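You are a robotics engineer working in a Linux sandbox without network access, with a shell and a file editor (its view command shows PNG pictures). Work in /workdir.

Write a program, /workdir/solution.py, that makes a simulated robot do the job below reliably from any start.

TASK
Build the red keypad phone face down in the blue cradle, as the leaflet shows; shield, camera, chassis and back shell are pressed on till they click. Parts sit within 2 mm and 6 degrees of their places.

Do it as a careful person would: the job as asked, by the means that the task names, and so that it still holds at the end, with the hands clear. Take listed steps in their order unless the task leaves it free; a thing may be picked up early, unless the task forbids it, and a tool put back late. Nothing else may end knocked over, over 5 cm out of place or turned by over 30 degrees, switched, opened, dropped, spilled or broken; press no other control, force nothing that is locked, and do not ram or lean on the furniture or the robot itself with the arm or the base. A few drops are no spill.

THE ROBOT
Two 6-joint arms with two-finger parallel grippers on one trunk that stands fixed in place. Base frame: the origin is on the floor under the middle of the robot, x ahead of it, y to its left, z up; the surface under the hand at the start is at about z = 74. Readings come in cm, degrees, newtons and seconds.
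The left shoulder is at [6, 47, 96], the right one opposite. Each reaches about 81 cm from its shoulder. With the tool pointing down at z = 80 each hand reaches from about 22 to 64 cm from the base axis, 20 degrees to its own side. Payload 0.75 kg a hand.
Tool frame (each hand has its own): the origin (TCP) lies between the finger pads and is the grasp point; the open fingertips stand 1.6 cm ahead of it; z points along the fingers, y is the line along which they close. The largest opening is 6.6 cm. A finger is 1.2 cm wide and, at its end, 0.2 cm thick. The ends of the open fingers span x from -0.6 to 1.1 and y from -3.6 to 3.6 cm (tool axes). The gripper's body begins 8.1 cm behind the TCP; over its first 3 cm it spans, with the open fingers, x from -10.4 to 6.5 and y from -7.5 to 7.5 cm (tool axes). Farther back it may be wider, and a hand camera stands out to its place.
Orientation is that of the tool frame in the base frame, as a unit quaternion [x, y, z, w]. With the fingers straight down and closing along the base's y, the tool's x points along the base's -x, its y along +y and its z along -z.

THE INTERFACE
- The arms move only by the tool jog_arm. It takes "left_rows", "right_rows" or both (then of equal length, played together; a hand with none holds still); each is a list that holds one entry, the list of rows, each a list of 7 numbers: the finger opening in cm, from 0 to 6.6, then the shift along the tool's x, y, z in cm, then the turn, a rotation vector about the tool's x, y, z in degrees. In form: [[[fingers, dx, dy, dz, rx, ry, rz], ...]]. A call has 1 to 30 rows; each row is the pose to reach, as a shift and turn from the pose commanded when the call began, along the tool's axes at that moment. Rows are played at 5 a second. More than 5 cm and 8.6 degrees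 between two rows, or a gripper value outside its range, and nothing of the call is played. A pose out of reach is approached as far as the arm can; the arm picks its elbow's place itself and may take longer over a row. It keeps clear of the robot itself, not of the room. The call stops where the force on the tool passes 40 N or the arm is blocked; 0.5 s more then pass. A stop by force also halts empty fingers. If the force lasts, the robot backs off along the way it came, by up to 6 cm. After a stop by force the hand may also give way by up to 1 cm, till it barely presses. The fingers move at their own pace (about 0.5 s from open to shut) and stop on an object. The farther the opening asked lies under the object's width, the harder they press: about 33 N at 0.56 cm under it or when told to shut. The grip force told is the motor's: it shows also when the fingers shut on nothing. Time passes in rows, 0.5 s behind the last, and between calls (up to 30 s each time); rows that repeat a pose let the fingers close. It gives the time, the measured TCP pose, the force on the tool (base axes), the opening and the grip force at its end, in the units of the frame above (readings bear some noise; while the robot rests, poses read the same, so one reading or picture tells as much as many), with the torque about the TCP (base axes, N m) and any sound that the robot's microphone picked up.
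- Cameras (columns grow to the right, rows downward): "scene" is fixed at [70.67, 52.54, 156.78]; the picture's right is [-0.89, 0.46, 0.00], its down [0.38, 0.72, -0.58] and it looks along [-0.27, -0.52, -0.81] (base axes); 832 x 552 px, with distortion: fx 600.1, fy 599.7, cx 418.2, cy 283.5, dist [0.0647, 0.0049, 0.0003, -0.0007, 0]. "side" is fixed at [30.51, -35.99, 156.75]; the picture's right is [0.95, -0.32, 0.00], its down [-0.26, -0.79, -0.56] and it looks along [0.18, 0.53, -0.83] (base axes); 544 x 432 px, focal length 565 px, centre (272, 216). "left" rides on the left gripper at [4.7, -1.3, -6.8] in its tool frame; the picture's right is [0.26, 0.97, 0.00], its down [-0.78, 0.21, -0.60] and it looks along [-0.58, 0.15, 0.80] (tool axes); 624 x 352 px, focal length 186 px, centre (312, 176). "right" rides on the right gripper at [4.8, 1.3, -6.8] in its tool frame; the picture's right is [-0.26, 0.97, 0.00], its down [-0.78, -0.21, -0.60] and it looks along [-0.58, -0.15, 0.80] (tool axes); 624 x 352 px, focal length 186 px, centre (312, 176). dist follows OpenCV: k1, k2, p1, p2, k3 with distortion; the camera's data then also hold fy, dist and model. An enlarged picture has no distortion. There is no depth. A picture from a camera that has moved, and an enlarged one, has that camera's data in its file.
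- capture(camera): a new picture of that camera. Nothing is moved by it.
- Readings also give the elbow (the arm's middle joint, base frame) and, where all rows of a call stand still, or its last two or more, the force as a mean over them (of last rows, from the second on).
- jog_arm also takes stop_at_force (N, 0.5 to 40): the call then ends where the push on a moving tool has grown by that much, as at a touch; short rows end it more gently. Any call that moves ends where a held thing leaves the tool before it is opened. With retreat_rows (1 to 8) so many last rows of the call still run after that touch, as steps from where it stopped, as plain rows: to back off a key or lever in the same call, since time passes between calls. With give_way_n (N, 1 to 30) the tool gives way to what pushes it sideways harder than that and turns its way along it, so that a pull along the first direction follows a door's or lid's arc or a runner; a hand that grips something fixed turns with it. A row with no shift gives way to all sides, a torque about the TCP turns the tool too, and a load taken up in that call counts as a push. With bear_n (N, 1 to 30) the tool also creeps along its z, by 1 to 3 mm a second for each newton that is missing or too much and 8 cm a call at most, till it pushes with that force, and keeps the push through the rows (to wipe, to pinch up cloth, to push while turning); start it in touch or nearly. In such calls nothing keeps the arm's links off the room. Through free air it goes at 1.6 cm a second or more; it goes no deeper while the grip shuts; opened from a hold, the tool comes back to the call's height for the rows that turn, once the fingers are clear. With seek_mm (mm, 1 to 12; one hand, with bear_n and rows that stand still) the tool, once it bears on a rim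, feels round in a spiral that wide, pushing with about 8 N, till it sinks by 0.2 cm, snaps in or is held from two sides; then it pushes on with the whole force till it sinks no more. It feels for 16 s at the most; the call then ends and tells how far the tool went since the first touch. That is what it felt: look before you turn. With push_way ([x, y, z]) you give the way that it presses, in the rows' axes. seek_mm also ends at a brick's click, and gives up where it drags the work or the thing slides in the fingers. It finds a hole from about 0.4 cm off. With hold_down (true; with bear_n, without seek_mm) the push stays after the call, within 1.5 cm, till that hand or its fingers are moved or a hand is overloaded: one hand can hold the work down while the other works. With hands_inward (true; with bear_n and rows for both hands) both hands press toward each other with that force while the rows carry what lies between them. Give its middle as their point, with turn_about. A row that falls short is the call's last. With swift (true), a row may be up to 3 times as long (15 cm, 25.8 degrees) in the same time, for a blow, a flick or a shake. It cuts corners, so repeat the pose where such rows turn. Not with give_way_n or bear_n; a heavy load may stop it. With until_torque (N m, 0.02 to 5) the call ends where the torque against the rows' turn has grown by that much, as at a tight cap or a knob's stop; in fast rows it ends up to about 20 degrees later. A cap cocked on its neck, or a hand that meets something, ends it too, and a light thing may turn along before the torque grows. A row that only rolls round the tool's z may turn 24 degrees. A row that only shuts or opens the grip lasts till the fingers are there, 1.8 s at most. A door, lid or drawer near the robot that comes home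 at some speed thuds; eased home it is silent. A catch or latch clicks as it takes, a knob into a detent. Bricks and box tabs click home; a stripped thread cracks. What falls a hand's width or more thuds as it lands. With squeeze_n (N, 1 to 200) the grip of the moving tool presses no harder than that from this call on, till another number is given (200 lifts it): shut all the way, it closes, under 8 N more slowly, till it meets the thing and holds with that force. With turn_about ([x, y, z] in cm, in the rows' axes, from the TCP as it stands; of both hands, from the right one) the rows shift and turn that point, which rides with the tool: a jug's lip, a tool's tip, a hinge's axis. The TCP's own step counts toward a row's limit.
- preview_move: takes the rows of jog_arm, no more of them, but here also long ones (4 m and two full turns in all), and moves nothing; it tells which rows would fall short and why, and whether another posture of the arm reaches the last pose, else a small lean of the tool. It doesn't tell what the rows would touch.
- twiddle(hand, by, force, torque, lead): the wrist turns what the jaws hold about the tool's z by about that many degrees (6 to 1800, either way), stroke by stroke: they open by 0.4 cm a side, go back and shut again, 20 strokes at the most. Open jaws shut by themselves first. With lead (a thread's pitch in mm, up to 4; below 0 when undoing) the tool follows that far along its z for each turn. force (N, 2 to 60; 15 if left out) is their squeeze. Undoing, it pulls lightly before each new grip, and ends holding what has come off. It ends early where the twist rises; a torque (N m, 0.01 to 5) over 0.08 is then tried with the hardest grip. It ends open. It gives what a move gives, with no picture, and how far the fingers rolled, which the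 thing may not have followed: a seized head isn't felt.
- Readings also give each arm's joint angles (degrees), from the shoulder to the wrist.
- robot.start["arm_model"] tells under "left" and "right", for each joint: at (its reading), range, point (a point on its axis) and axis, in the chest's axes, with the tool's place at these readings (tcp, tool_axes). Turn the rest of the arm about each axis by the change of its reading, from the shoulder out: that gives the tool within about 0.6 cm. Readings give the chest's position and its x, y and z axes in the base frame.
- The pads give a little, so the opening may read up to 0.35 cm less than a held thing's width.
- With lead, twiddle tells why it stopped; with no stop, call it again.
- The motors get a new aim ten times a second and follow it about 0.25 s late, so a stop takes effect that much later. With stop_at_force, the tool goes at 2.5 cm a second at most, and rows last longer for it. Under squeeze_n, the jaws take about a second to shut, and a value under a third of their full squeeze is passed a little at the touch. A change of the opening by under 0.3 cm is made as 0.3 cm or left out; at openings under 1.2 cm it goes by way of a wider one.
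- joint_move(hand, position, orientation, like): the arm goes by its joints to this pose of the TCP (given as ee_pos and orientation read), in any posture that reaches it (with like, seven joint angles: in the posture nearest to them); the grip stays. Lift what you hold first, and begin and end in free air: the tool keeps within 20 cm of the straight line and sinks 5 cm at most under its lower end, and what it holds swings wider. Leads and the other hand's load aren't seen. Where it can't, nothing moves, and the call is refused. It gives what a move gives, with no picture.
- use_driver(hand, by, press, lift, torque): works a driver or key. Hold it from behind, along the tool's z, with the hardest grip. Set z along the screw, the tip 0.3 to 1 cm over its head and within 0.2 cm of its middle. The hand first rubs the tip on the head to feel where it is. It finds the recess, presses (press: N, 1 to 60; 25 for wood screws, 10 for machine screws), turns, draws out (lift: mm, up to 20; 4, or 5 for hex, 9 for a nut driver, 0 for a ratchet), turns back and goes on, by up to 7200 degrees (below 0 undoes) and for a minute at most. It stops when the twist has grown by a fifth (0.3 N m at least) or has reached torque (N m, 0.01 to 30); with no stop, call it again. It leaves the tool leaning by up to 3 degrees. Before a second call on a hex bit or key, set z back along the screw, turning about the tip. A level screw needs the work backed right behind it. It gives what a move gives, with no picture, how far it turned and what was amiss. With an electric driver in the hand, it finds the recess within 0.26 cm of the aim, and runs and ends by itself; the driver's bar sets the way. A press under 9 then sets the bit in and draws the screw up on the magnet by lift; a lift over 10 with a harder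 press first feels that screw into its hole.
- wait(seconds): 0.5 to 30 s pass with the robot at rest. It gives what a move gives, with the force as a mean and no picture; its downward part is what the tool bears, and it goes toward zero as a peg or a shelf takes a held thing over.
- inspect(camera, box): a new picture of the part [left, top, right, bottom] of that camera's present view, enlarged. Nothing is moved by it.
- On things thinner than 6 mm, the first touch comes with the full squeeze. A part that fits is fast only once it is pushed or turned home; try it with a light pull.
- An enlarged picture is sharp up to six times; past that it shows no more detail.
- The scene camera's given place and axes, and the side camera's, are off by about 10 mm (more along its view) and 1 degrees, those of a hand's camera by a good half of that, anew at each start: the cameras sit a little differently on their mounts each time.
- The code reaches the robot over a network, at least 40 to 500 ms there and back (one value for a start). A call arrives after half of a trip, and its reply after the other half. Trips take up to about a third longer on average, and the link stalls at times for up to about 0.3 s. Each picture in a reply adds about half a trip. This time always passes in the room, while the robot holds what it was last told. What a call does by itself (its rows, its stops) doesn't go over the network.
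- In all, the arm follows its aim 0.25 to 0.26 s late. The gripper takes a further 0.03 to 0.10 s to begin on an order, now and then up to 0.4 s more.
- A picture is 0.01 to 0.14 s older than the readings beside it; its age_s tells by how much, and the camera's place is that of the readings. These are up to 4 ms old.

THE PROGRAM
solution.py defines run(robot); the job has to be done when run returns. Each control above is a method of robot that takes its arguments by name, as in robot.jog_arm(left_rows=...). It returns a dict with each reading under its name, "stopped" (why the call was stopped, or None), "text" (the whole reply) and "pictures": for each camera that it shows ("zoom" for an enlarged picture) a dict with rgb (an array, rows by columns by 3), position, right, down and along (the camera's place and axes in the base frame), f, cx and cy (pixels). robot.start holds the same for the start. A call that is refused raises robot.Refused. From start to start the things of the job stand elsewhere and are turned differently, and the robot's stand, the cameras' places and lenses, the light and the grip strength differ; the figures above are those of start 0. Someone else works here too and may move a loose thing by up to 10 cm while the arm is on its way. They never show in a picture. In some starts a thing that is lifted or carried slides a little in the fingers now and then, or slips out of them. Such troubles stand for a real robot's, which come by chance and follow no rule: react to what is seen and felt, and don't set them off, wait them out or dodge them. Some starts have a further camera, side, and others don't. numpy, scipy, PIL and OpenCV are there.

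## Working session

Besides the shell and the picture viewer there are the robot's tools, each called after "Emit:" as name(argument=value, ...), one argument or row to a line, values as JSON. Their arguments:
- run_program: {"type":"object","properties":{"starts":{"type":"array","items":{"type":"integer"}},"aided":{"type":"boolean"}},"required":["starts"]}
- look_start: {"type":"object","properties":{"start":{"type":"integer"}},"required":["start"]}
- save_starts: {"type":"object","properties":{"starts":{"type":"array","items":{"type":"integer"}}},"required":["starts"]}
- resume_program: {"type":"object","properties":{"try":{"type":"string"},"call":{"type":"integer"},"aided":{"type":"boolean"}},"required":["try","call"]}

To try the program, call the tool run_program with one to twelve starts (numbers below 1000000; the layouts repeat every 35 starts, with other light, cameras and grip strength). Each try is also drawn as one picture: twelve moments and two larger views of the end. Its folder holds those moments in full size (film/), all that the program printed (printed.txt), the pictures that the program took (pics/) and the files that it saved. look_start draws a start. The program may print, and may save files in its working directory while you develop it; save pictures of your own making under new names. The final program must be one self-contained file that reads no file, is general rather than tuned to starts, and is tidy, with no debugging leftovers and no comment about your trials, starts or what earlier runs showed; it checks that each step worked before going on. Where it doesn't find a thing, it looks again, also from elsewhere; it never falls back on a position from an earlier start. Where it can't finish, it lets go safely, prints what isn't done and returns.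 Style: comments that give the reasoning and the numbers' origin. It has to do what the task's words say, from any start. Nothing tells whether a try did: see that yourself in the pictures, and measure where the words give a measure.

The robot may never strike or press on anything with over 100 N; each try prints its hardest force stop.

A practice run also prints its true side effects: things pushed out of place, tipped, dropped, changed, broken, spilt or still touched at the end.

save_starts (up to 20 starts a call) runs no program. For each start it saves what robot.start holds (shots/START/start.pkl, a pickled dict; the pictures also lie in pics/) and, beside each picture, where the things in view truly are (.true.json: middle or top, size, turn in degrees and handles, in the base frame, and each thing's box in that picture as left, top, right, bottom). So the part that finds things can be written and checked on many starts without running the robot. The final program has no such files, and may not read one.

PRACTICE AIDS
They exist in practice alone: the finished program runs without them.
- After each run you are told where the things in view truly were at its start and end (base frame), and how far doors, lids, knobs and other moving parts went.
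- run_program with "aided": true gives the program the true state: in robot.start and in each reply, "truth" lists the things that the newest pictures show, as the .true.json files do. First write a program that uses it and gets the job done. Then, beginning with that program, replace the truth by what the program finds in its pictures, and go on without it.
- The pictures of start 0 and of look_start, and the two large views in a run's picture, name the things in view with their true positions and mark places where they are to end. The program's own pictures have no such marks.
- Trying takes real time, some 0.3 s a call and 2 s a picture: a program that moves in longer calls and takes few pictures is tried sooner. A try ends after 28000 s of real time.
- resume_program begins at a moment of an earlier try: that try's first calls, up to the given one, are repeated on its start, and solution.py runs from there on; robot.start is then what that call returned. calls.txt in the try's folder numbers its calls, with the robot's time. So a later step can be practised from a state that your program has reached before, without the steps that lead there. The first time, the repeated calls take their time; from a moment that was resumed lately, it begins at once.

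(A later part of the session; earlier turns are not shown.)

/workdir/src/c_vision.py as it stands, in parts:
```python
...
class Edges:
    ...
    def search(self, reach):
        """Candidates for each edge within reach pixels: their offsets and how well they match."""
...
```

```bash
cd /workdir; cat src/a_geometry.py src/b_models.py
```

```text
from contextlib import suppress

import cv2
import numpy as np
from scipy.spatial import ConvexHull
from scipy.spatial.transform import Rotation

# ---------------------------------------------------------------- geometry
# Lengths are in cm and angles in degrees. Poses are 4 x 4 matrices; most helpers also take stacks of them.

UP = np.array([0.0, 0.0, 1.0])
DICE = np.random.default_rng(0)


class Trouble(Exception):
    """A step can't be done; the text says why."""


class Stopped(Exception):
    """A step has been cut short: the hand has met something, or a part has slipped in it."""


def pose(axes=np.eye(3), place=(0, 0, 0)):
    T = np.zeros(np.broadcast_shapes(np.shape(axes)[:-2], np.shape(place)[:-1]) + (4, 4))
    T[..., :3, :3], T[..., :3, 3], T[..., 3, 3] = axes, place, 1
    return T


def vector(x, y, z):
    return np.stack(np.broadcast_arrays(x, y, z), -1).astype(float)


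def shift(x, y, z):
    return pose(place=vector(x, y, z))


def spin(axis, degrees):
    """A turn about the x, y or z axis (0, 1, 2)."""
    T = pose(place=np.zeros(np.shape(degrees) + (3,)))
    i, j = (axis + 1) % 3, (axis + 2) % 3
    T[..., i, i] = T[..., j, j] = np.cos(np.radians(degrees))
    T[..., j, i] = np.sin(np.radians(degrees))
    T[..., i, j] = -T[..., j, i]
    return T


def inverse(T):
    back = np.swapaxes(T[..., :3, :3], -1, -2)
    return pose(back, -np.einsum("...ij,...j->...i", back, T[..., :3, 3]))


def carry(T, points):
    """One point, or all of a list of points, taken through each pose."""
    points = np.asarray(points, float)
    moved = points @ np.swapaxes(T[..., :3, :3], -1, -2)
    return moved + (T[..., :3, 3] if points.ndim == 1 else T[..., None, :3, 3])


def turn(vectors):
    """The rotation matrices of rotation vectors."""
    vectors = np.asarray(vectors, float)
    return Rotation.from_rotvec(vectors.reshape(-1, 3), degrees=True).as_matrix().reshape(vectors.shape + (3,))


def turn_vector(R):
    return Rotation.from_matrix(R.reshape(-1, 3, 3)).as_rotvec(degrees=True).reshape(R.shape[:-1])


def nudged(T, step, about=None):
    """T shifted by step[:3] and turned by step[3:] about a point (its origin if none), in outer axes."""
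    step = np.asarray(step, float)
    about = T[..., :3, 3] if about is None else about
    R = turn(step[..., 3:])
    return pose(R @ T[..., :3, :3], about + np.einsum("...ij,...j->...i", R, T[..., :3, 3] - about) + step[..., :3])


def difference(T, base):
    """The step that nudges base into T."""
    turning = turn_vector(T[..., :3, :3] @ np.swapaxes(base[..., :3, :3], -1, -2))
    return np.concatenate([T[..., :3, 3] - base[..., :3, 3], turning], -1)


def spread(*deviations):
    """The covariance of independent errors."""
    return np.diag(np.square(np.hstack(deviations).astype(float)))


def lattice(*axes):
    """All combinations of the values, one to a row."""
    return np.stack(np.meshgrid(*axes, indexing="ij"), -1).reshape(-1, len(axes))


def climb(score, middle, covariance, rounds=6, draws=300):
    """Find a high point of score by drawing candidates and narrowing down on the best tenth each round."""
    for _ in range(rounds):
        trials = DICE.multivariate_normal(middle, covariance, draws, method="eigh")
        trials[0] = middle
        values = score(trials)
        best = np.argsort(-values)[:draws // 10]
        middle = trials[best[:draws // 30]].mean(0)
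        covariance = 0.1 * covariance + np.cov(trials[best].T)
    return trials[best[0]], values[best[0]]


def length(v):
    return np.linalg.norm(v, axis=-1)


def unit(v):
    v = np.asarray(v, float)
    return v / np.maximum(length(v), 1e-12)[..., None]


def angle(a, b):
    return np.degrees(np.arccos(np.clip(np.sum(unit(a) * unit(b), -1), -1, 1)))


def heading(T):
    return np.degrees(np.arctan2(T[..., 1, 0] - T[..., 0, 1], T[..., 0, 0] + T[..., 1, 1]))


def tilt(T):
    return angle(T[..., :3, 2], UP)


def wrapped(degrees, period=360):
    return (degrees + period / 2) % period - period / 2


class Solid:
    """A convex body between two polygons with matching corners (anticlockwise seen from above)."""

    def __init__(self, low, high, paint, flat=False, trust=1.0):
        low, high = np.asarray(low, float), np.asarray(high, float)
        n = len(low)
        self.paint, self.flat, self.trust = paint, flat, trust
        self.corners = np.vstack([low, high])
        self.middle = self.corners.mean(0)
        self.radius = length(self.corners - self.middle).max()
        ring = np.arange(n)
        after, before = (ring + 1) % n, (ring - 1) % n
        sides = unit(np.cross(high[after] - low, high - low[after]))
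        ends = [unit(np.cross(p - p.mean(0), p[after] - p.mean(0)).sum(0)) for p in (low, high)]
        self.normals = np.vstack([sides, *ends])
        spots = np.vstack([(low + high[after]) / 2, low.mean(0), high.mean(0)])
        self.normals *= np.sign(np.sum(self.normals * (spots - self.middle), 1))[:, None]
        self.offsets = (self.corners @ self.normals.T).max(0)
        # An edge is two corners and its two faces; a flat marking has only its upper outline.
        self.edges = np.c_[ring + n, after + n, ring, np.full(n, n + 1)]
        if not flat:
            self.edges = np.vstack([self.edges, np.c_[ring, after, ring, np.full(n, n)],
                                    np.c_[ring, ring + n, ring, before]])

    def pierce(self, origin, rays):
        """For rays from one point: how far each goes till it enters (inf if it misses), and through which face."""
        rate = rays @ self.normals.T
        with np.errstate(divide="ignore", invalid="ignore"):
            reach = (self.offsets - self.normals @ origin) / rate
        entries = np.where(rate < 0, reach, -np.inf)
        face = entries.argmax(1)
        entry = entries[np.arange(len(rays)), face]
        leave = np.where(rate >= 0, reach, np.inf).min(1)
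        return np.where((entry < leave) & (entry > 0), entry, np.inf), face

    def moved(self, T):
        return Solid(*np.split(carry(T, self.corners), 2), self.paint, self.flat, self.trust)


def oblong(x, y, long, wide, corner=0.0):
    """The outline of a rectangle with its middle at x, y and, if wanted, round corners."""
    outline = []
    for k, (sx, sy) in enumerate(((1, 1), (-1, 1), (-1, -1), (1, -1))):
        for a in np.radians(90 * k + (np.linspace(0, 90, 6) if corner else np.zeros(1))):
            outline.append([x + sx * (long / 2 - corner) + corner * np.cos(a),
                            y + sy * (wide / 2 - corner) + corner * np.sin(a)])
    return np.array(outline)


def circle(x, y, across):
    a = np.arange(20) * np.pi / 10
    # Corners 0.8 % beyond the circle put the polygon's sides on it on average.
    return np.c_[x + across * 0.504 * np.cos(a), y + across * 0.504 * np.sin(a)]


def prism(outline, bottom, top, paint, upper=None, **more):
    upper = outline if upper is None else upper
    return Solid(np.c_[outline, np.full(len(outline), bottom)], np.c_[upper, np.full(len(upper), top)], paint, **more)


def marking(outline, height, paint, **more):
    return prism(outline, height, height + 0.003, paint, flat=True, **more)


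class Thing:
    """Solids that move together; pose is in the frame of the scene, which is the cradle's."""

    def __init__(self, name, solids, at=None):
        self.name, self.solids = name, solids
        self.pose = np.eye(4) if at is None else at
        self.corners = np.vstack([s.corners for s in solids])
        self.low, self.high = self.corners.min(0), self.corners.max(0)
        self.middle, self.size = (self.low + self.high) / 2, self.high - self.low
        self.middles = np.array([s.middle for s in solids])
        self.radii = np.array([s.radius for s in solids])
        self.ends = np.vstack([s.corners[s.edges[:, :2]] for s in solids])
        self.edge_normals = np.vstack([s.normals[s.edges[:, 2:]] for s in solids])
        self.edge_solid = np.concatenate([np.full(len(s.edges), k) for k, s in enumerate(solids)])
        # Facets of a round wall meet at 18 degrees: such edges show only as the outline.
        self.smooth = np.sum(self.edge_normals[:, 0] * self.edge_normals[:, 1], 1) > 0.9

    def centre(self):
        return carry(self.pose, self.middle)
from a_geometry import *

# ------------------------------------------------------------------ models
# Sizes are in cm, measured in enlarged hand-camera pictures from several sides. Each part's origin is under
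# its middle, with x toward the phone's top. The scene's origin is on the table under the cradle's middle.

# Colour of a level face in the usual light, how far its brightness may stray (metal mirrors the room),
# and how far its tint may stray if that is more than usual (the board is speckled with solder).
PAINTS = {
    "table": ((151, 152, 147), 0.35), "mat": ((128, 150, 165), 0.3), "blue": ((52, 81, 140), 0.3),
    "red": ((137, 47, 42), 0.3), "green": ((48, 85, 55), 0.3, 0.27), "grey": ((75, 77, 79), 0.3),
    "black": ((33, 33, 33), 0.45), "chip": ((38, 39, 39), 0.4), "key": ((59, 60, 60), 0.4),
    "finger": ((38, 38, 38), 0.5), "white": ((203, 200, 190), 0.3), "label": ((187, 185, 180), 0.3),
    "yellow": ((187, 156, 32), 0.3), "gold": ((168, 123, 45), 0.35), "orange": ((163, 119, 16), 0.4),
    "brass": ((142, 106, 39), 0.6), "steel": ((135, 134, 127), 0.7), "guide": ((108, 110, 108), 0.6),
    "glass": ((69, 84, 94), 0.4), "scarlet": ((157, 44, 38), 0.3), "leaf": ((41, 115, 55), 0.3),
    "azure": ((47, 89, 164), 0.35), "hole": ((50, 58, 65), 0.8), "lens": ((33, 33, 37), 0.7)}
SIDES = (1, -1)
MAT, STAND, FILM = 0.4, 1.1, 0.003
# The low blocks on the mats that the parts are laid out on: x, y, length, width.
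STANDS = {"housing": (6.5, 10.0, 12.6, 4.2), "display": (-6.0, 26.8, 5.2, 2.8), "keypad": (-6.0, 10.0, 4.4, 3.2),
          "earpiece": (-6.0, 20.75, 1.1, 0.7), "microphone": (-6.0, -18.45, 0.9, 0.7), "board": (6.5, -10.0, 11.6, 3.5),
          "shield": (-6.0, -13.35, 2.0, 1.4), "camera": (4.55, -26.25, 1.4, 0.7), "buzzer": (-6.0, -8.25, 1.4, 0.7),
          "chassis": (6.5, 19.0, 12.6, 4.2), "loudspeaker": (4.5, 26.8, 2.2, 0.8), "lamp": (-6.0, 16.05, 1.4, 0.7),
          "battery": (-6.0, -24.2, 5.6, 2.4), "shell": (6.5, -19.0, 12.6, 4.2)}


def block(x, y, long, wide, bottom, top, paint, corner=0, **more):
    return prism(oblong(x, y, long, wide, corner), bottom, top, paint, **more)


def disc(x, y, across, bottom, top, paint, **more):
    return prism(circle(x, y, across), bottom, top, paint, **more)


def patch(x, y, long, wide, height, paint, **more):
    return marking(oblong(x, y, long, wide), height, paint, **more)


def spot(x, y, across, height, paint, **more):
    return marking(circle(x, y, across), height, paint, **more)


def frame(outer, inner, bottom, top, paint, **more):
    """A wall between two outlines, as convex pieces."""
    return [prism(np.array([outer[k - 1], outer[k], inner[k], inner[k - 1]]), bottom, top, paint, **more)
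            for k in range(len(outer))]


def fence(x, y, long, wide, bottom, top, paint, thick=0.16):
    return frame(oblong(x, y, long + 2 * thick, wide + 2 * thick), oblong(x, y, long, wide), bottom, top, paint, trust=0.3)


def ring(x, y, across, bottom, top, paint):
    return frame(circle(x, y, across + 0.32), circle(x, y, across), bottom, top, paint, trust=0.3)


def bench():
    top = 1.39
    solids = [block(0, 0, 16.364, 8.750, 0, top, "blue", 0.572),
              marking(np.array([[8.079, 0], [7.130, 0.921], [7.128, -0.915]]), top, "white")]
    for a in SIDES:
        solids += [block(a * 6.515, 0, 0.491, 3.203, top, top + 0.362, "guide", trust=0.1),
                   block(1.983, a * 18.215, 23.562, 23.569, 0, MAT, "mat", 0.796),
                   disc(-1.295, a * 7.402, 0.568, MAT, MAT + 0.065, "steel"),
                   disc(12.838, a * 29.041, 0.567, MAT, MAT + 0.067, "steel")]
        for b in SIDES:
            solids += [block(a * 4.613, b * 3.025, 1.211, 0.456, top, top + 0.357, "guide", trust=0.1),
                       disc(a * 7.427, b * 3.601, 0.561, top, top + 0.094, "steel")]
    return solids + [block(*stand, MAT, STAND, "mat", trust=0.15) for stand in STANDS.values()]


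def housing():
    floor = 0.134
    return [*frame(oblong(0, 0, 12.4, 5.4, 0.687), oblong(0, 0, 12.0, 5.0, 0.5), 0, 0.347, "red"),
            *frame(oblong(0, 0, 12.0, 5.0), oblong(-2.901, 0, 3.796, 3.998), 0, floor, "red"),
            patch(2.002, 0, 4.473, 3.484, floor, "glass", trust=0.3),
            *fence(2.008, 0, 5.1, 4.1, floor, floor + 0.2, "red"),
            *fence(5.282, 0, 1.0, 1.9, floor, floor + 0.2, "red"),
            *fence(-5.570, 0, 0.8, 1.3, floor, floor + 0.2, "red"),
            *[patch(5.304, 0.201 * k, 0.403, 0.101, floor, "key") for k in range(-2, 3)],
            spot(-5.592, 0, 0.1, floor, "key"),
            *[solid for x, y in ((5.398, 1.915), (-5.401, 1.824)) for solid in (
                disc(x, y, 0.596, floor, 0.594, "red", trust=0.3),
                prism(circle(x, y, 0.34), 0.6, 1.0, "red", circle(x, y, 0.15), trust=0.1))],
            *[block(a * 4.850, b * 2.448, 0.6, 0.16, floor, 0.586, "red", trust=0.1) for a in SIDES for b in SIDES],
            *[block(a * 5.949, -1.300, 0.16, 0.5, floor, 0.597, "red", trust=0.1) for a in SIDES]]


def display():
    top = 0.407
    return [block(0, 0, 5.0, 4.0, 0, top, "steel"), patch(-1.85, 0, 1.3, 2.202, top, "orange"),
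            patch(0.997, 0, 1.205, 2.605, top, "label", trust=0.3)]


def keypad():
    top, dots = 0.556, {(2, 1): "scarlet", (2, -1): "leaf"}
    return [block(0, 0, 4.2, 4.4, 0.173, top, "white"), block(0, 0, 3.7, 3.9, 0, 0.15, "key", trust=0),
            *[spot(0.753 * i, 1.302 * j, 0.398, top, dots.get((i, j), "key")) for i in range(-2, 3) for j in (-1, 0, 1)]]


def earpiece():
    top = 0.4
    return [block(0, 0, 0.9, 1.8, 0, top, "black"), patch(0, 0, 0.617, 0.914, top, "steel"),
            *[patch(0, a * 0.682, 0.618, 0.178, top, "gold") for a in SIDES]]


def microphone():
    top = 0.39
    return [block(0, 0, 0.7, 1.2, 0, top, "azure"), spot(0, 0, 0.436, top, "gold")]


def board():
    top = 0.091
    holes = ((5.425, 1.915), (-5.405, 1.811))
    return [block(0, 0, 11.4, 4.7, 0, top, "green"),
            *[solid for x, y in holes for solid in (spot(x, y, 0.600, top, "gold"), spot(x, y, 0.38, top + FILM, "hole", trust=0))],
            *fence(4.826, 0.0, 1.273, 1.280, top, top + 0.178, "black", 0.11),
            *ring(-4.705, -1.298, 1.275, top, top + 0.170, "black"),
            prism(oblong(-2.789, 0, 1.472, 2.276), top, top + 0.238, "chip", oblong(-2.833, 0, 1.355, 2.125)),
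            block(0.707, 0, 2.627, 1.817, top, top + 0.352, "steel", trust=0.5),
            block(-5.435, 0, 0.545, 0.749, top, top + 0.301, "steel", trust=0.3),
            block(3.215, -0.894, 0.390, 1.193, top, top + 0.312, "black", trust=0.3),
            *[patch(3.159, -0.897 + 0.351 * k, 0.336, 0.225, top + 0.341, "gold", trust=0.5) for k in (-1, 0, 1)]]


def shield():
    top = 0.363
    return [block(0, 0, 1.8, 2.6, 0, top, "steel"),
            *[spot(a * 0.501, 0.601 * k, 0.104, top, "black") for a in SIDES for k in (-1.5, -0.5, 0.5, 1.5)]]


def camera():
    body, top = 0.539, 0.975
    return [block(0, 0, 1.2, 1.2, 0, body, "black"), disc(0, 0, 0.807, body, top - 0.1, "black"),
            disc(0, 0, 0.681, top - 0.1, top, "black", trust=0.3), spot(0, 0, 0.668, top, "steel", trust=0.5),
            spot(0, 0, 0.492, top + FILM, "lens", trust=0.5)]


def buzzer():
    top = 0.324
    return [disc(0, 0, 1.19, 0, top, "brass"), spot(0, 0, 0.827, top, "chip")]


def chassis():
    top = 0.924
    return [block(0, 0, 12.4, 5.4, 0, top, "grey", 0.689), patch(4.809, 0, 1.494, 1.496, top, "hole", trust=0.3),
            patch(0.208, 0, 3.612, 3.010, top, "label"),
            *[patch(2.965, -0.853 + 0.351 * k, 0.315, 0.213, top, "gold") for k in (-1, 0, 1)],
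            *fence(0.408, 0, 5.5, 3.7, top, top + 0.127, "grey"),
            *ring(4.704, 1.612, 1.3, top, top + 0.181, "grey"), *ring(-4.293, 0, 2.1, top, top + 0.172, "grey"),
            *[block(x, a * 2.45, 0.6, 0.15, top, top + 0.2, "grey", trust=0.1) for x in (3.42, -4.02) for a in SIDES]]


def loudspeaker():
    top = 0.488
    return [disc(0, 0, 2.0, 0, top, "black"), spot(0, 0, 1.251, top, "steel")]


def lamp():
    top = 0.534
    return [disc(0, 0, 1.2, 0, top, "white"), spot(0, 0, 0.476, top, "yellow")]


def battery():
    top = 0.524
    return [block(0, 0, 5.4, 3.6, 0, top, "yellow"), patch(2.452, 0, 0.396, 3.510, top, "chip"),
            patch(-1.983, 0, 0.802, 2.757, top, "label"),
            *[patch(2.517, -0.845 + 0.353 * k, 0.363, 0.226, top + FILM, "gold", trust=0.5) for k in (-1, 0, 1)]]


def shell():
    top = 0.750
    return [block(0, 0, 12.4, 5.4, 0, top, "red", 0.700), spot(4.732, 1.615, 0.741, top, "label"),
            spot(4.827, 0, 1.119, top, "steel"), spot(4.818, 0, 0.841, top + FILM, "chip"),
            *[patch(-4.300 + 0.302 * k, 0, 0.100, wide, top, "key") for k, wide in zip(range(-2, 3), (1.0, 1.6, 1.8, 1.6, 1.0))]]


def finger(side=1):
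    """The finger on that side of the tool's y axis, in the tool's frame, with the jaws shut."""
    def section(z):
        back = 1.587 - z
        far, near = -0.187 - 0.361 * back, 0.821 + 0.199 * back
        inner, outer = -0.005 + 0.100 * back, 0.165 + 0.439 * back
        return np.array([[far, side * inner, z], [near, side * inner, z], [near, side * outer, z], [far, side * outer, z]])
    return [Solid(section(-2.5), section(1.602), "finger"), Solid(section(-6.0), section(-2.5), "finger", trust=0)]
```

```bash
cd /workdir; cat src/c_vision.py; cat src/ed.py src/offl.py src/brief.py
```

```text
from a_geometry import *
from b_models import *

# ------------------------------------------------------------------ vision


def tones(rgb):
    """Log colours as (brightness, two tints). Exposure and colour cast only add a constant to them,
    and shade changes mainly the first; the tints, which are steadier, count 2.5 times."""
    mix = np.array([[1 / 3, 1 / 3, 1 / 3], [1.25, 0, -1.25], [-0.72, 1.44, -0.72]], np.float32)
    return np.log(np.asarray(rgb, np.float32) + 12) @ mix.T


PAINT_NAMES = list(PAINTS)
PAINT_TONES = tones([PAINTS[name][0] for name in PAINT_NAMES])
PAINT_SLACK = np.array([(*PAINTS[name][1:], 0.13)[:2] for name in PAINT_NAMES])


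def shaded(paints, upward):
    """Expected tones of painted faces: the light comes from above, so walls look about 0.65 as bright."""
    expected = PAINT_TONES[paints]
    expected[..., 0] += 0.42 * (np.clip(upward, -0.5, 1) - 1)
    return expected


class Picture:
    def __init__(self, shot, whole=True):
        self.rgb, self.whole = shot["rgb"], whole
        self.f, self.centre = shot["f"], np.array([shot["cx"], shot["cy"]]) - 0.5
        self.size = np.array(self.rgb.shape[1::-1])
        axes = Rotation.from_matrix(np.c_[shot["right"], shot["down"], shot["along"]]).as_matrix()
        self.read_pose = pose(axes, shot["position"])
        self.soft = cv2.GaussianBlur(self.rgb.astype(np.float32), (0, 0), 0.7)

    def pixels(self, points):
        """Where points, given in the camera's frame, show."""
        return self.centre + self.f * points[..., :2] / np.maximum(points[..., 2:], 1e-3)

    def rays(self, pixels):
        return np.c_[(pixels - self.centre) / self.f, np.ones(len(pixels))]

    def inside(self, pixels, border=0):
        return np.all((pixels >= border) & (pixels <= self.size - 1 - border), -1)

    def colours(self, pixels):
        pixels = pixels.astype(np.float32)
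        if not pixels.size:
            return np.zeros(pixels.shape[:-1] + (3,), np.float32)
        return cv2.remap(self.soft, pixels[..., 0], pixels[..., 1], cv2.INTER_LINEAR, borderMode=cv2.BORDER_REPLICATE)


class Hits:
    """What rays from the camera meet first: depth, thing, solid, paint and the face's normal."""

    def __init__(self, things, camera, rays):
        n = len(rays)
        self.depth, self.normal = np.full(n, np.inf), np.tile(UP, (n, 1))
        self.thing, self.solid = np.full(n, -1), np.full(n, -1)
        self.paint = np.full(n, PAINT_NAMES.index("table"))
        directions = unit(rays)
        for k, thing in enumerate(things):
            view = inverse(thing.pose) @ camera
            eye, R = view[:3, 3], view[:3, :3]
            middles = (thing.middles - eye) @ R
            # A ray can only hit a solid whose bounding sphere it meets.
            near = (directions @ middles.T) ** 2 >= np.sum(middles ** 2, 1) - thing.radii ** 2
            for j in np.flatnonzero(near.any(0)):
                solid, which = thing.solids[j], np.flatnonzero(near[:, j])
                depth, face = solid.pierce(eye, rays[which] @ R.T)
                first = depth < self.depth[which]
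                which = which[first]
                self.depth[which], self.thing[which], self.solid[which] = depth[first], k, j
                self.paint[which] = PAINT_NAMES.index(solid.paint)
                self.normal[which] = solid.normals[face[first]] @ thing.pose[:3, :3].T
        self.tones = shaded(self.paint, self.normal[:, 2])


class Edges:
    """Points on the edges that a picture should show, each with the colour step expected across it."""

    def __init__(self, picture, camera, things, used, spacing=6.0, most=500):
        self.picture = picture
        found = [self._spread(things[k], k, camera, spacing, most) for k in used]
        self.thing, self.edge, self.solid, self.along, self.point, self.way = map(np.concatenate, zip(*found))
        self.project(camera, things)
        n = len(self.thing)
        sides = np.vstack([self.pixel + side * self.across for side in (-1.3, 1.3, -3.0, 3.0)])
        hits = Hits(things, camera, picture.rays(sides))
        depth, tone = hits.depth.reshape(4, n), hits.tones.reshape(4, n, 3)
        own = ((hits.thing.reshape(4, n) == self.thing) & (hits.solid.reshape(4, n) == self.solid))[:2]
        margin = 0.05 + 6 * self.seen[:, 2] / picture.f
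        in_view = own.any(0) & (depth[:2].min(0) > self.seen[:, 2] - margin)
        self.step = tone[1] - tone[0]
        self.slack = PAINT_SLACK[hits.paint, 0].reshape(4, n)[:2].max(0)
        # Next to another edge the step is smeared: there it counts less.
        crowded = length(tone[2] - tone[0]) + length(tone[3] - tone[1])
        trust = np.array([things[k].solids[j].trust for k, j in zip(self.thing, self.solid)])
        self.weight = trust * np.clip(length(self.step), 0, 1) * np.where(crowded > 0.5 * length(self.step), 0.3, 1)
        self.keep(in_view & (length(self.step) > 0.2) & (trust > 0))

    def _spread(self, thing, k, camera, spacing, most):
        picture, view = self.picture, inverse(camera) @ thing.pose
        ends = carry(view, thing.ends)
        facing = np.einsum("efi,ei->ef", thing.edge_normals @ view[:3, :3].T, ends[:, 0]) < 0
        shown = np.where(thing.smooth, facing[:, 0] != facing[:, 1], facing.any(1))
        # Cut each edge to the picture's four borders.
        lo, hi = (4 - picture.centre) / picture.f, (picture.size - 5 - picture.centre) / picture.f
        inward = ends @ np.array([[1, 0, -lo[0]], [-1, 0, hi[0]], [0, 1, -lo[1]], [0, -1, hi[1]]]).T
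        a, b = inward[:, 0], inward[:, 1]
        cut = a / np.where(a == b, 1e-9, a - b)
        first, last = np.where(a < 0, cut, 0).max(1), np.where(b < 0, cut, 1).min(1)
        shown &= (first < last) & ~((a < 0) & (b < 0)).any(1)
        span = ends[:, 1] - ends[:, 0]
        pixels = length(picture.pixels(ends[:, 0] + last[:, None] * span)
                        - picture.pixels(ends[:, 0] + first[:, None] * span)) * shown
        total = np.cumsum(pixels)
        # Small things get closer points, so that their short edges have some.
        spacing = max(min(spacing, max(total[-1] / 120, 2.0)), total[-1] / most)
        marks = np.arange(spacing / 2, total[-1], spacing)
        edge = np.searchsorted(total, marks)
        along = last[edge] - (last - first)[edge] * (total[edge] - marks) / pixels[edge]
        way = thing.ends[edge, 1] - thing.ends[edge, 0]
        return np.full(len(edge), k), edge, thing.edge_solid[edge], along, \
            thing.ends[edge, 0] + along[:, None] * way, unit(way)

    def keep(self, which):
        for name, value in vars(self).items():
            if isinstance(value, np.ndarray):
                setattr(self, name, value[which])

    def project(self, camera, things):
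        poses = np.array([thing.pose for thing in things])[self.thing]
        self.world = np.einsum("nij,nj->ni", poses[:, :3, :3], self.point) + poses[:, :3, 3]
        self.seen = carry(inverse(camera), self.world)
        self.pixel = self.picture.pixels(self.seen)
        way = np.einsum("nij,nj->ni", poses[:, :3, :3], self.way) @ camera[:3, :3]
        tangent = unit(self.picture.pixels(self.seen + 0.01 * way) - self.pixel)
        self.across = np.c_[tangent[:, 1], -tangent[:, 0]]
        # Pixels that the edge moves across itself for 1 cm of the point's motion along each scene axis.
        depth = self.seen[:, 2:]
        gain = np.c_[self.across, -np.sum(self.across * self.seen[:, :2], 1, keepdims=True) / depth]
        self.gain = (gain * self.picture.f / depth) @ camera[:3, :3].T

    def leverage(self, about):
        """Pixels across for a nudge (cm and degrees) of the points about a place."""
        return np.c_[self.gain, np.cross(self.world - about, self.gain) * np.pi / 180]

    def likeness(self, step):
        """1 where a colour step is the expected one, 0 where it is absent or another one."""
        expected = np.broadcast_to(self.step[:, None], step.shape).copy()
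        slack = self.slack[:, None]
        expected[..., 0] = np.clip(step[..., 0], expected[..., 0] - slack, expected[..., 0] + slack)
        power = np.maximum(np.sum(expected ** 2, -1), 0.04)
        share = np.sum(step * expected, -1) / power
        aside = np.sum((step - share[..., None] * expected) ** 2, -1) / power
        return np.clip(1.8 * share, 0, 1) * np.clip(2.6 - share, 0.15, 1) * np.exp(-3 * aside)

    def search(self, reach):
        """Candidates for each edge within reach pixels: their offsets and how well they match."""
        offsets = np.arange(-reach - 2, reach + 3)
        line = self.pixel[:, None] + offsets[:, None] * self.across[:, None]
        tangent = np.c_[-self.across[:, 1], self.across[:, 0]][:, None]
        colour = sum(self.picture.colours(line + t * tangent) for t in (-1.2, 0, 1.2)) / 3
        tone = tones(colour)
        match = self.likeness(tone[:, 4:] - tone[:, :-4])
        slope = length(colour[:, 2:] - colour[:, :-2])
        before, here, after = slope[:, :-2], slope[:, 1:-1], slope[:, 2:]
        peak = (here >= before) & (here > after) & self.picture.inside(line[:, 2:-2], 2)
        fine = np.clip((after - before) / (2 * np.maximum(2 * here - before - after, 1e-3)), -0.5, 0.5)
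        match = match * peak * np.clip(here / 8, 0, 1)
        best = np.argsort(-match, 1)[:, :4]
        return np.take_along_axis(offsets[2:-2] + fine, best, 1), np.take_along_axis(match, best, 1)
def sub(path, old, new):
    path='/workdir/src/'+path
    s=open(path).read()
    assert s.count(old)==1, (path, old, s.count(old))
    open(path,'w').write(s.replace(old,new))
def between(path, a, b, new):
    path='/workdir/src/'+path
    s=open(path).read(); i=s.index(a); j=s.index(b,i) if b else len(s)
    open(path,'w').write(s[:i]+new+s[j:])
# offline helpers: rebuild a Builder from a saved look
import sys,glob,pickle,os; sys.path.insert(0,'/workdir/src')
import dev
from h_job import *
class R:
    Refused=Exception
    def __init__(s,run): s.start=pickle.load(open(f'/workdir/runs/{run}/start.pkl','rb'))
_B={}
def builder(run):
    if run not in _B: _B[run]=Builder(R(run))
    return _B[run]
def at_state(run,n):
    B=builder(run); dev.restore(B,pickle.load(open(f'/workdir/runs/{run}/state_{n}.pkl','rb'))); return B
def at_look(run,n):
    f=n if isinstance(n,str) else glob.glob(f'/workdir/runs/{run}/look/{n:03}*.pkl')[0]
    d=pickle.load(open(f,'rb')); B=builder(run); dev.restore(B,d['state'])
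    return B,next(a for a in B.arms if a.hand==d['hand']),[dev.unpack(p) for p in d['pics']],d
def part(B,n): return next(p for p in B.scene.parts if p.name==n)
# brief.py 'RUN*' : one line per start and part with anything unusual
import sys,glob,re
for d in sorted(glob.glob('/workdir/runs/'+sys.argv[1])):
    out=[];cur=None;ev='';c0=0
    def flush(c):
        if cur and not re.fullmatch(r'P[lr]SK?(!c)?|P[lr]S!c',ev): out.append(f'{cur[:5]}@{c0}:{ev}')
    for l in open(d+'/log.txt',errors='ignore'):
        m=re.match(r'\[(\d+) ',l)
        if not m:
            if 'Error' in l: ev+=' ERROR '+l.strip()[:80]
            continue
        c=int(m[1])
        if '=====' in l: flush(c); cur=l.split()[-1]; ev=''; c0=c
        elif 'PICK' in l: ev+='P'+('l' if ' left ' in l else 'r')
        elif 'picked False' in l: ev+='x'
        elif 'PUT' in l: ev+='S' if ') True' in l else 'd'
        elif 'REPLAN' in l: ev+='~'
        elif 'CAUGHT' in l: ev+='^'
        elif ' hunt ' in l: ev+='h'
        elif 'find ' in l and ' False' in l and 'refind' not in l: ev+='?'
        elif 'PRESS' in l: ev+='!'
        elif 'heard: snap' in l: ev+='c'
        elif 'STOPPED' in l: ev+='[slip]' if 'left the tool' in l else '[FORCE]'
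        elif 'out of reach' in l: ev+='[reach]' if not ev.endswith('[reach]') else ''
        elif 'LOOK FAILED' in l: ev+='L'
        elif 'CHECK FAILED' in l: ev+='C'
        elif 'ORIENT' in l: ev+='O'
        elif 'confirmed' in l and 'False' in l: ev+='[unconfirmed]'
        elif 'TROUBLE' in l: ev+=' TROUBLE'
    flush(c); print(d.split('/')[-1],c,' '.join(out))
```

```bash
cd /workdir; grep -h "put done True" runs/036*/log.txt | wc -l; cat > /tmp/py.py <<'EOF'
import glob,re,collections
import numpy as np
D=collections.defaultdict(list)
for f in sorted(glob.glob('/workdir/runs/03[26]*/log.txt')):
    cur=None
    for l in open(f,errors='ignore'):
        if '=====' in l: cur=l.split()[-1]
        if 'put done True True' in l:
            v=[float(x) for x in re.search(r'off \[(.*)\]',l)[1].split()]
            D[cur].append(round(v[5],1))
for k,v in D.items(): print(k,sorted(np.abs(v).tolist())[-9:],len(v))
EOF
python3 /tmp/py.py; grep -h -B6 "picked False" runs/036*/log.txt | grep -E "picked|straight|grip " | cut -c1-150 | head -50
```

```text
175
housing [0.1, 0.2, 0.2, 0.2, 0.2, 0.2, 0.2, 0.3, 0.3] 22
display [0.2, 0.2, 0.2, 0.2, 0.3, 0.3, 0.4, 0.4, 0.7] 20
keypad [0.1, 0.2, 0.2, 0.2, 0.2, 0.2, 0.2, 0.5, 0.7] 18
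earpiece [0.3, 0.4, 0.4, 0.4, 0.5, 0.5, 0.8, 0.8, 1.4] 20
microphone [0.7, 0.7, 0.7, 1.1, 1.4, 2.0, 2.2, 2.3, 4.8] 20
board [0.1, 0.2, 0.2, 0.3, 0.3, 0.4, 0.4, 0.4, 0.6] 23
shield [0.4, 0.4, 0.4, 0.5, 0.7, 1.5, 1.5, 1.7, 1.8] 20
camera [0.7, 1.1, 1.6, 1.7, 2.3, 2.9, 3.9, 10.2, 11.1] 21
buzzer [0.0, 0.0, 0.0, 0.0, 0.0, 0.0, 0.0, 0.0, 0.0] 19
chassis [0.3, 0.3, 0.3, 0.3, 0.3, 0.4, 0.4, 0.5, 0.5] 18
loudspeaker [0.0, 0.0, 0.0, 0.0, 0.0, 0.0, 0.0, 0.0, 0.0] 18
lamp [0.0, 0.0, 0.0, 0.0, 0.0, 0.0, 0.0, 0.0, 0.0] 18
battery [0.1, 0.1, 0.1, 0.1, 0.1, 0.1, 0.2, 0.3, 0.3] 18
shell [0.2, 0.2, 0.3, 0.3, 0.3, 0.3, 0.4, 0.4, 1.0] 19
[572 713]  picked False False gap 6.6
[579 603]   grip 0.0 gap 2.52 force 12.4 moved [ 0.02 -0.03  0.02]
[580 605]   straight miss [-0.37  0.27 -1.46  0.91  1.27  0.22] band [ 0.16  0.11  0.09 -0.26  0.06  0.18]
[580 605]  picked False False gap 2.52
[599 629]   grip 0.0 gap 2.52 force 11.1 moved [ 0.1  -0.03  0.05]
[600 630]   straight miss [-0.29  0.35 -1.47  1.02  1.34  0.15] band [ 0.15  0.1   0.24 -0.3  -0.08  0.19]
[600 630]  picked False False gap 2.52
[623 656]   grip 0.0 gap 2.52 force 12.1 moved [ 0.03 -0.05 -0.05]
[624 658]   straight miss [-0.35  0.24 -1.17  0.73  0.81  0.01] band [ 0.12  0.05  0.45 -0.18 -0.2   0.03]
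[624 658]  picked False False gap 2.52
[644 689]   grip 0.0 gap 2.52 force 11.9 moved [ 0.12 -0.08 -0.03]
[645 691]   straight miss [-0.25  0.3  -1.36  0.81  0.97  0.6 ] band [ 0.12  0.08  0.35 -0.16 -0.15  0.04]
[645 691]  picked False False gap 2.52
[669 731]   grip 0.0 gap 2.52 force 12.2 moved [-0.02 -0.06  0.  ]
[670 733]   straight miss [-0.13  0.13 -1.13  0.24  0.59  0.39] band [ 0.11  0.09  0.65 -0.23 -0.35  0.03]
[670 733]  picked False False gap 2.52
[693 766]   grip 0.0 gap 2.52 force 13.0 moved [-0.   -0.03 -0.11]
[694 767]   straight miss [-0.11  0.13 -1.07  0.6   0.81  0.41] band [ 0.1   0.1   0.42 -0.2  -0.18  0.04]
[694 767]  picked False False gap 2.52
[716 807]   grip 0.0 gap 2.52 force 13.0 moved [-0.    0.07 -0.03]
[717 808]   straight miss [-0.27  0.25 -1.29  0.59  1.09  0.67] band [ 0.09  0.12  0.59 -0.25 -0.26  0.05]
[717 808]  picked False False gap 2.52
[772 866]  picked False False gap 6.6
[913 1044]  picked False False gap 6.6
[1273 1479]   grip 0.0 gap 5.33 force 12.3 moved [-0.04  0.17 -0.19]
[1273 1479]  picked False True gap 5.33
[1295 1507]  picked False True gap 6.19
[154 205]  picked False True gap 6.06
[174 233]  picked False True gap 5.06
[339 462]   grip 0.0 gap 3.93 force 12.2 moved [-0.04 -0.08 -0.24]
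[339 462]  picked False True gap 3.93
[1098 1335]  picked False True gap 6.6
[1226 1502]  picked False False gap 6.6
[1390 1734]  picked False True gap 6.6
[406 470]  picked False True gap 3.84
[529 641]  picked False True gap 3.69
[583 711]  picked False True gap 6.61
[899 967]  picked False False gap 6.56
[423 544]   straight miss [-0.05  0.12 -0.11  0.37  0.28 -0.1 ] band [ 0.   -0.01  0.17 -0.02 -0.08  0.02]
[425 544]  picked False True gap 3.8
[429 556]  picked False True gap 6.61
[705 897]  picked False True gap 6.55
[720 919]   grip 0.0 gap 5.33 force 12.7 moved [-0.21  0.09 -0.19]
[720 919]  picked False True gap 5.33
[930 1210]  picked False True gap 4.7
[1009 1308]  picked False True gap 6.61
[1028 1329]  picked False True gap 6.61
[1047 1350]  picked False True gap 6.61
[642 792]  picked False True gap 3.74
[293 392]  picked False True gap 6.59
```

```bash
cd /workdir; f=$(grep -l "580 605" runs/036*/log.txt); echo $f; awk '/^\[5[4-9][0-9] |^\[60[0-1] /' $f | cut -c1-190 | grep -v "fit#" | head -60; grep -E "PICK|PUT|put done|=====|picked" $f | sed -n 18,50p | cut -c1-170
```

```text
runs/036_start40/log.txt
[540 550]   edge want [ 0.08  0.   -0.45] miss [-0.01  0.02 -0.08] F [0.7, 2.1, 2.0]
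[541 552]   edge want [ 0.01 -0.02  0.08] miss [ 0.   -0.02 -0.07] F [-2.8, -3.7, 2.7]
[542 553]    edge want [ 0.    0.   -0.04] miss [0.01 0.01 0.04] F [-1.1, -1.2, 2.6]
[543 555]   grip 0.0 gap 1.7 force 13.1 moved [ 0.01  0.01 -0.  ]
[544 556]   straight miss [-0.25 -0.15 -0.18 -0.24  0.46  0.23] band [-0.    0.04  0.03 -0.01 -0.08 -0.14]
[546 556]  picked True True gap 1.7 vs plan [ 0.14 -0.03  0.    0.65  0.19  0.05]
[546 556]  PUT board (-4.34 -10.51 1.29 h26.7 t1.8) False room7.5
[547 560]   STOPPED stopped in row 8 (right hand): the held thing left the tool; the commanded pose is now the measured one
[547 560]  hunt board
[548 561]    edge want [ 0.    0.   -0.04] miss [ 0.04 -0.03  0.07] F [-0.4, 0.9, -0.5]
[549 562]   grip 0.5 gap 0.6 force 0.1 moved [ 0.04 -0.04  0.02]
[550 564]   straight miss [ 0.11 -0.12 -0.28 -0.3  -0.15 -0.32] band [-0.    0.04  0.03 -0.01 -0.08 -0.14]
[554 566]    resting board [ 2.14 -9.11  1.08] 2.86(0.46 -9.61 1.12 h17.5 t4.4) 2.66(0.46 -9.41 1.10 h14.6 t0.0) 2.10(1.36 -9.25 1.10 h-160.1 t0.0)
[554 566]    resting board [ 0.45 -9.62  1.34] 2.60(0.49 -9.43 1.10 h14.5 t0.0) 2.53(0.20 -9.59 1.15 h19.8 t11.0) 2.07(0.76 -9.60 1.10 h-162.1 t0.0)
[554 566]   find board True (0.36 -9.72 1.11 h18.2 t3.7)
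[557 570]    resting board [ 0.93 -9.44  1.11] 2.84(0.25 -9.75 1.14 h18.4 t5.0) 2.61(0.43 -9.52 1.10 h13.7 t0.0) 2.11(0.76 -9.70 1.10 h-162.6 t0.0)
[557 570]    resting board [ 0.24 -9.75  1.36] 2.71(0.26 -9.80 1.13 h17.7 t6.9) 2.47(0.43 -9.50 1.10 h13.6 t0.0) 2.00(0.75 -9.71 1.10 h-162.7 t0.0)
[557 570]   find board True (0.35 -9.71 1.11 h18.2 t3.8)
[557 570]  PICK board (0.35 -9.71 1.11 h18.2 t3.8) left lean28 camlowFalse room4.6 tip [0.71 0.27 0.34] z0.12 w2.63
[563 589]   straight miss [-0.03  0.41 -1.17  0.57  0.63  0.15] band [ 0.    0.14  0.   -0.11  0.01 -0.02]
[566 591]   edge want [ 0.03 -0.4   0.47] miss [ 0.1   0.23 -0.49] F [-7.4, 8.0, 5.2]
[567 592]   edge want [-0.1  -0.23  0.09] miss [ 0.1   0.22 -0.1 ] F [-2.6, 4.1, 4.1]
[568 592]   edge want [-0.1  -0.22 -0.1 ] miss [0.1  0.19 0.1 ] F [-4.6, 5.5, 4.6]
[569 593]   edge want [-0.1  -0.19 -0.1 ] miss [0.09 0.15 0.12] F [-5.8, 6.8, 5.9]
[570 594]   edge want [-0.09 -0.15 -0.12] miss [0.12 0.11 0.11] F [-7.9, 8.4, 7.8]
[571 595]   edge want [-0.12 -0.11 -0.11] miss [0.13 0.09 0.15] F [-4.6, 6.2, 7.3]
[572 596]   edge want [-0.13 -0.09 -0.15] miss [0.14 0.05 0.16] F [-2.3, 3.1, 6.4]
[573 596]   edge want [-0.14 -0.05 -0.16] miss [ 0.17 -0.    0.13] F [-1.6, 4.0, 4.1]
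[574 598]   edge want [-0.17  0.   -0.13] miss [ 0.16 -0.    0.13] F [-0.1, 2.2, 5.4]
[575 598]   edge want [-0.16  0.   -0.13] miss [0.08 0.04 0.14] F [-4.3, 4.1, 4.0]
[576 599]   edge want [-0.08 -0.04 -0.14] miss [0.05 0.05 0.13] F [-3.8, 5.1, 3.7]
[577 600]   edge want [-0.05 -0.05 -0.13] miss [0.05 0.05 0.13] F [2.5, -1.8, 2.9]
[578 601]    edge want [ 0.    0.   -0.04] miss [ 0.03 -0.05  0.06] F [-3.2, 3.3, 4.4]
[579 603]   grip 0.0 gap 2.52 force 12.4 moved [ 0.02 -0.03  0.02]
[580 605]   straight miss [-0.37  0.27 -1.46  0.91  1.27  0.22] band [ 0.16  0.11  0.09 -0.26  0.06  0.18]
[580 605]  picked False False gap 2.52
[580 605]  hunt board
[581 607]    edge want [ 0.    0.   -0.04] miss [ 0.12 -0.08 -0.06] F [8.5, -7.1, 0.5]
[582 608]   grip 3.02 gap 3.0 force 0.1 moved [ 0.1  -0.08 -0.09]
[585 610]    resting board [ 2.76 -8.44  1.09] 1.92(0.66 -9.38 1.19 h23.9 t7.5) 1.84(0.74 -9.28 1.10 h21.2 t0.0) 1.29(1.46 -9.18 1.10 h-156.2 t0.0)
[585 610]    resting board [ 0.65 -9.36  1.41] 1.89(0.68 -9.42 1.18 h25.0 t6.5) 1.86(0.73 -9.27 1.10 h21.1 t0.0) 1.29(1.00 -9.12 1.10 h-157.2 t0.0)
[585 610]   find board True (0.65 -9.34 1.15 h24.1 t4.8)
[585 610]  PICK board (0.65 -9.34 1.15 h24.1 t4.8) left lean28 camlowFalse room4.7 tip [ 0.71 -0.34  0.34] z0.13 w2.63
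[589 616]   straight miss [-0.31  0.21 -1.09  0.72  0.72 -0.04] band [ 0.16  0.11  0.09 -0.26  0.06  0.18]
[590 618]   straight miss [ 0.01  0.19 -1.14  0.7   0.97  0.29] band [ 0.16  0.11  0.09 -0.26  0.06  0.18]
[591 620]   straight miss [-0.04 -0.07 -0.03 -0.09  0.4   0.01] band [ 0.16  0.11  0.09 -0.26  0.06  0.18]
[594 622]   edge want [ 0.01  0.11 -0.7 ] miss [-0.01 -0.11  0.36] F [5.0, -5.1, -0.8]
[595 624]   edge want [ 0.01  0.11 -0.76] miss [ 0.05 -0.07  0.34] F [3.4, -3.6, 0.4]
[596 625]   edge want [-0.05  0.07 -0.54] miss [0.01 0.01 0.08] F [2.3, -2.8, 3.0]
[597 626]   edge want [-0.01 -0.01 -0.08] miss [0.02 0.   0.07] F [-4.7, 5.3, 2.5]
[598 627]    edge want [ 0.    0.   -0.04] miss [ 0.1  -0.03  0.09] F [4.7, -4.3, 3.4]
[599 629]   grip 0.0 gap 2.52 force 11.1 moved [ 0.1  -0.03  0.05]
[600 630]   straight miss [-0.29  0.35 -1.47  1.02  1.34  0.15] band [ 0.15  0.1   0.24 -0.3  -0.08  0.19]
[600 630]  picked False False gap 2.52
[600 630]  hunt board
[601 632]    edge want [ 0.    0.   -0.04] miss [ 0.07 -0.02 -0.05] F [5.2, -4.8, 1.6]
[400 385]  picked True True gap 1.73 vs plan [ 0.1  -0.03  0.12  2.05  1.72 -0.73]
[400 385]  PUT earpiece (5.32 0.05 1.65 h0.1 t9.1) True room3.2
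[431 413]  put done True True (5.29 0.03 1.60 h0.1 t0.3) off [-0.12 -0.02 -0.    0.04 -0.02  0.12]
[431 413] ===== microphone
[431 413]  PICK microphone (-3.02 -16.88 0.41 h1.3 t0.4) right lean0 camlowTrue room13.4 tip [-0.    0.    0.11] z0.11 w1.20
[452 445]  picked True True gap 1.13 vs plan [ 0.09 -0.01 -0.04 -0.17 -1.61 -0.88]
[452 445]  PUT microphone (-8.13 -10.74 0.42 h99.8 t2.5) False room13.5
[470 471]  put done False False (-8.12 -10.71 0.52 h99.8 t2.0) off [ 0.01  0.03  0.1  -0.77  0.45  0.1 ]
[473 473]  PICK microphone (-8.10 -10.62 0.40 h100.0 t0.1) left lean12 camlowFalse room2.3 tip [-0.15  0.    0.21] z0.11 w1.20
[491 499]  picked True True gap 1.13 vs plan [-0.02 -0.01  0.14 -0.95  1.49 -0.59]
[491 499]  PUT microphone (-5.49 0.02 1.58 h0.1 t5.1) True room3.2
[517 524]  put done True True (-5.57 -0.04 1.60 h0.5 t0.3) off [-0.07 -0.01 -0.01 -0.01 -0.21  0.22]
[529 526] ===== board
[529 526]  PICK board (6.52 -10.01 1.13 h-0.1 t0.2) right lean36 camlowFalse room2.0 tip [0.11 0.   0.45] z0.17 w1.82
[546 556]  picked True True gap 1.7 vs plan [ 0.14 -0.03  0.    0.65  0.19  0.05]
[546 556]  PUT board (-4.34 -10.51 1.29 h26.7 t1.8) False room7.5
[557 570]  PICK board (0.35 -9.71 1.11 h18.2 t3.8) left lean28 camlowFalse room4.6 tip [0.71 0.27 0.34] z0.12 w2.63
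[580 605]  picked False False gap 2.52
[585 610]  PICK board (0.65 -9.34 1.15 h24.1 t4.8) left lean28 camlowFalse room4.7 tip [ 0.71 -0.34  0.34] z0.13 w2.63
[600 630]  picked False False gap 2.52
[606 637]  PICK board (0.38 -8.87 1.12 h23.6 t1.2) left lean24 camlowFalse room3.3 tip [0.71 0.31 0.3 ] z0.10 w2.63
[624 658]  picked False False gap 2.52
[629 663]  PICK board (0.53 -8.38 1.14 h24.9 t5.0) left lean24 camlowTrue room4.1 tip [0.71 0.31 0.34] z0.15 w2.63
[645 691]  picked False False gap 2.52
[651 701]  PICK board (0.44 -8.23 1.14 h27.4 t5.8) left lean21 camlowFalse room3.5 tip [0.71 0.38 0.29] z0.14 w2.63
[670 733]  picked False False gap 2.52
[676 740]  PICK board (0.27 -8.18 1.17 h28.2 t5.5) left lean21 camlowTrue room1.4 tip [0.71 0.37 0.3 ] z0.14 w2.63
[694 767]  picked False False gap 2.52
[700 778]  PICK board (0.18 -8.37 1.14 h27.4 t5.5) left lean21 camlowFalse room3.7 tip [0.71 0.38 0.29] z0.13 w2.63
[717 808]  picked False False gap 2.52
[723 815]  PICK board (0.02 -8.14 1.15 h30.2 t5.4) left lean21 camlowFalse room4.9 tip [0.71 0.38 0.28] z0.12 w2.63
[737 830]  picked True True gap 2.52 vs plan [-0.01  0.28  0.09  2.97  0.09  1.21]
[737 830]  PUT board (0.01 0.02 2.04 h0.1 t1.0) True room10.8
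```

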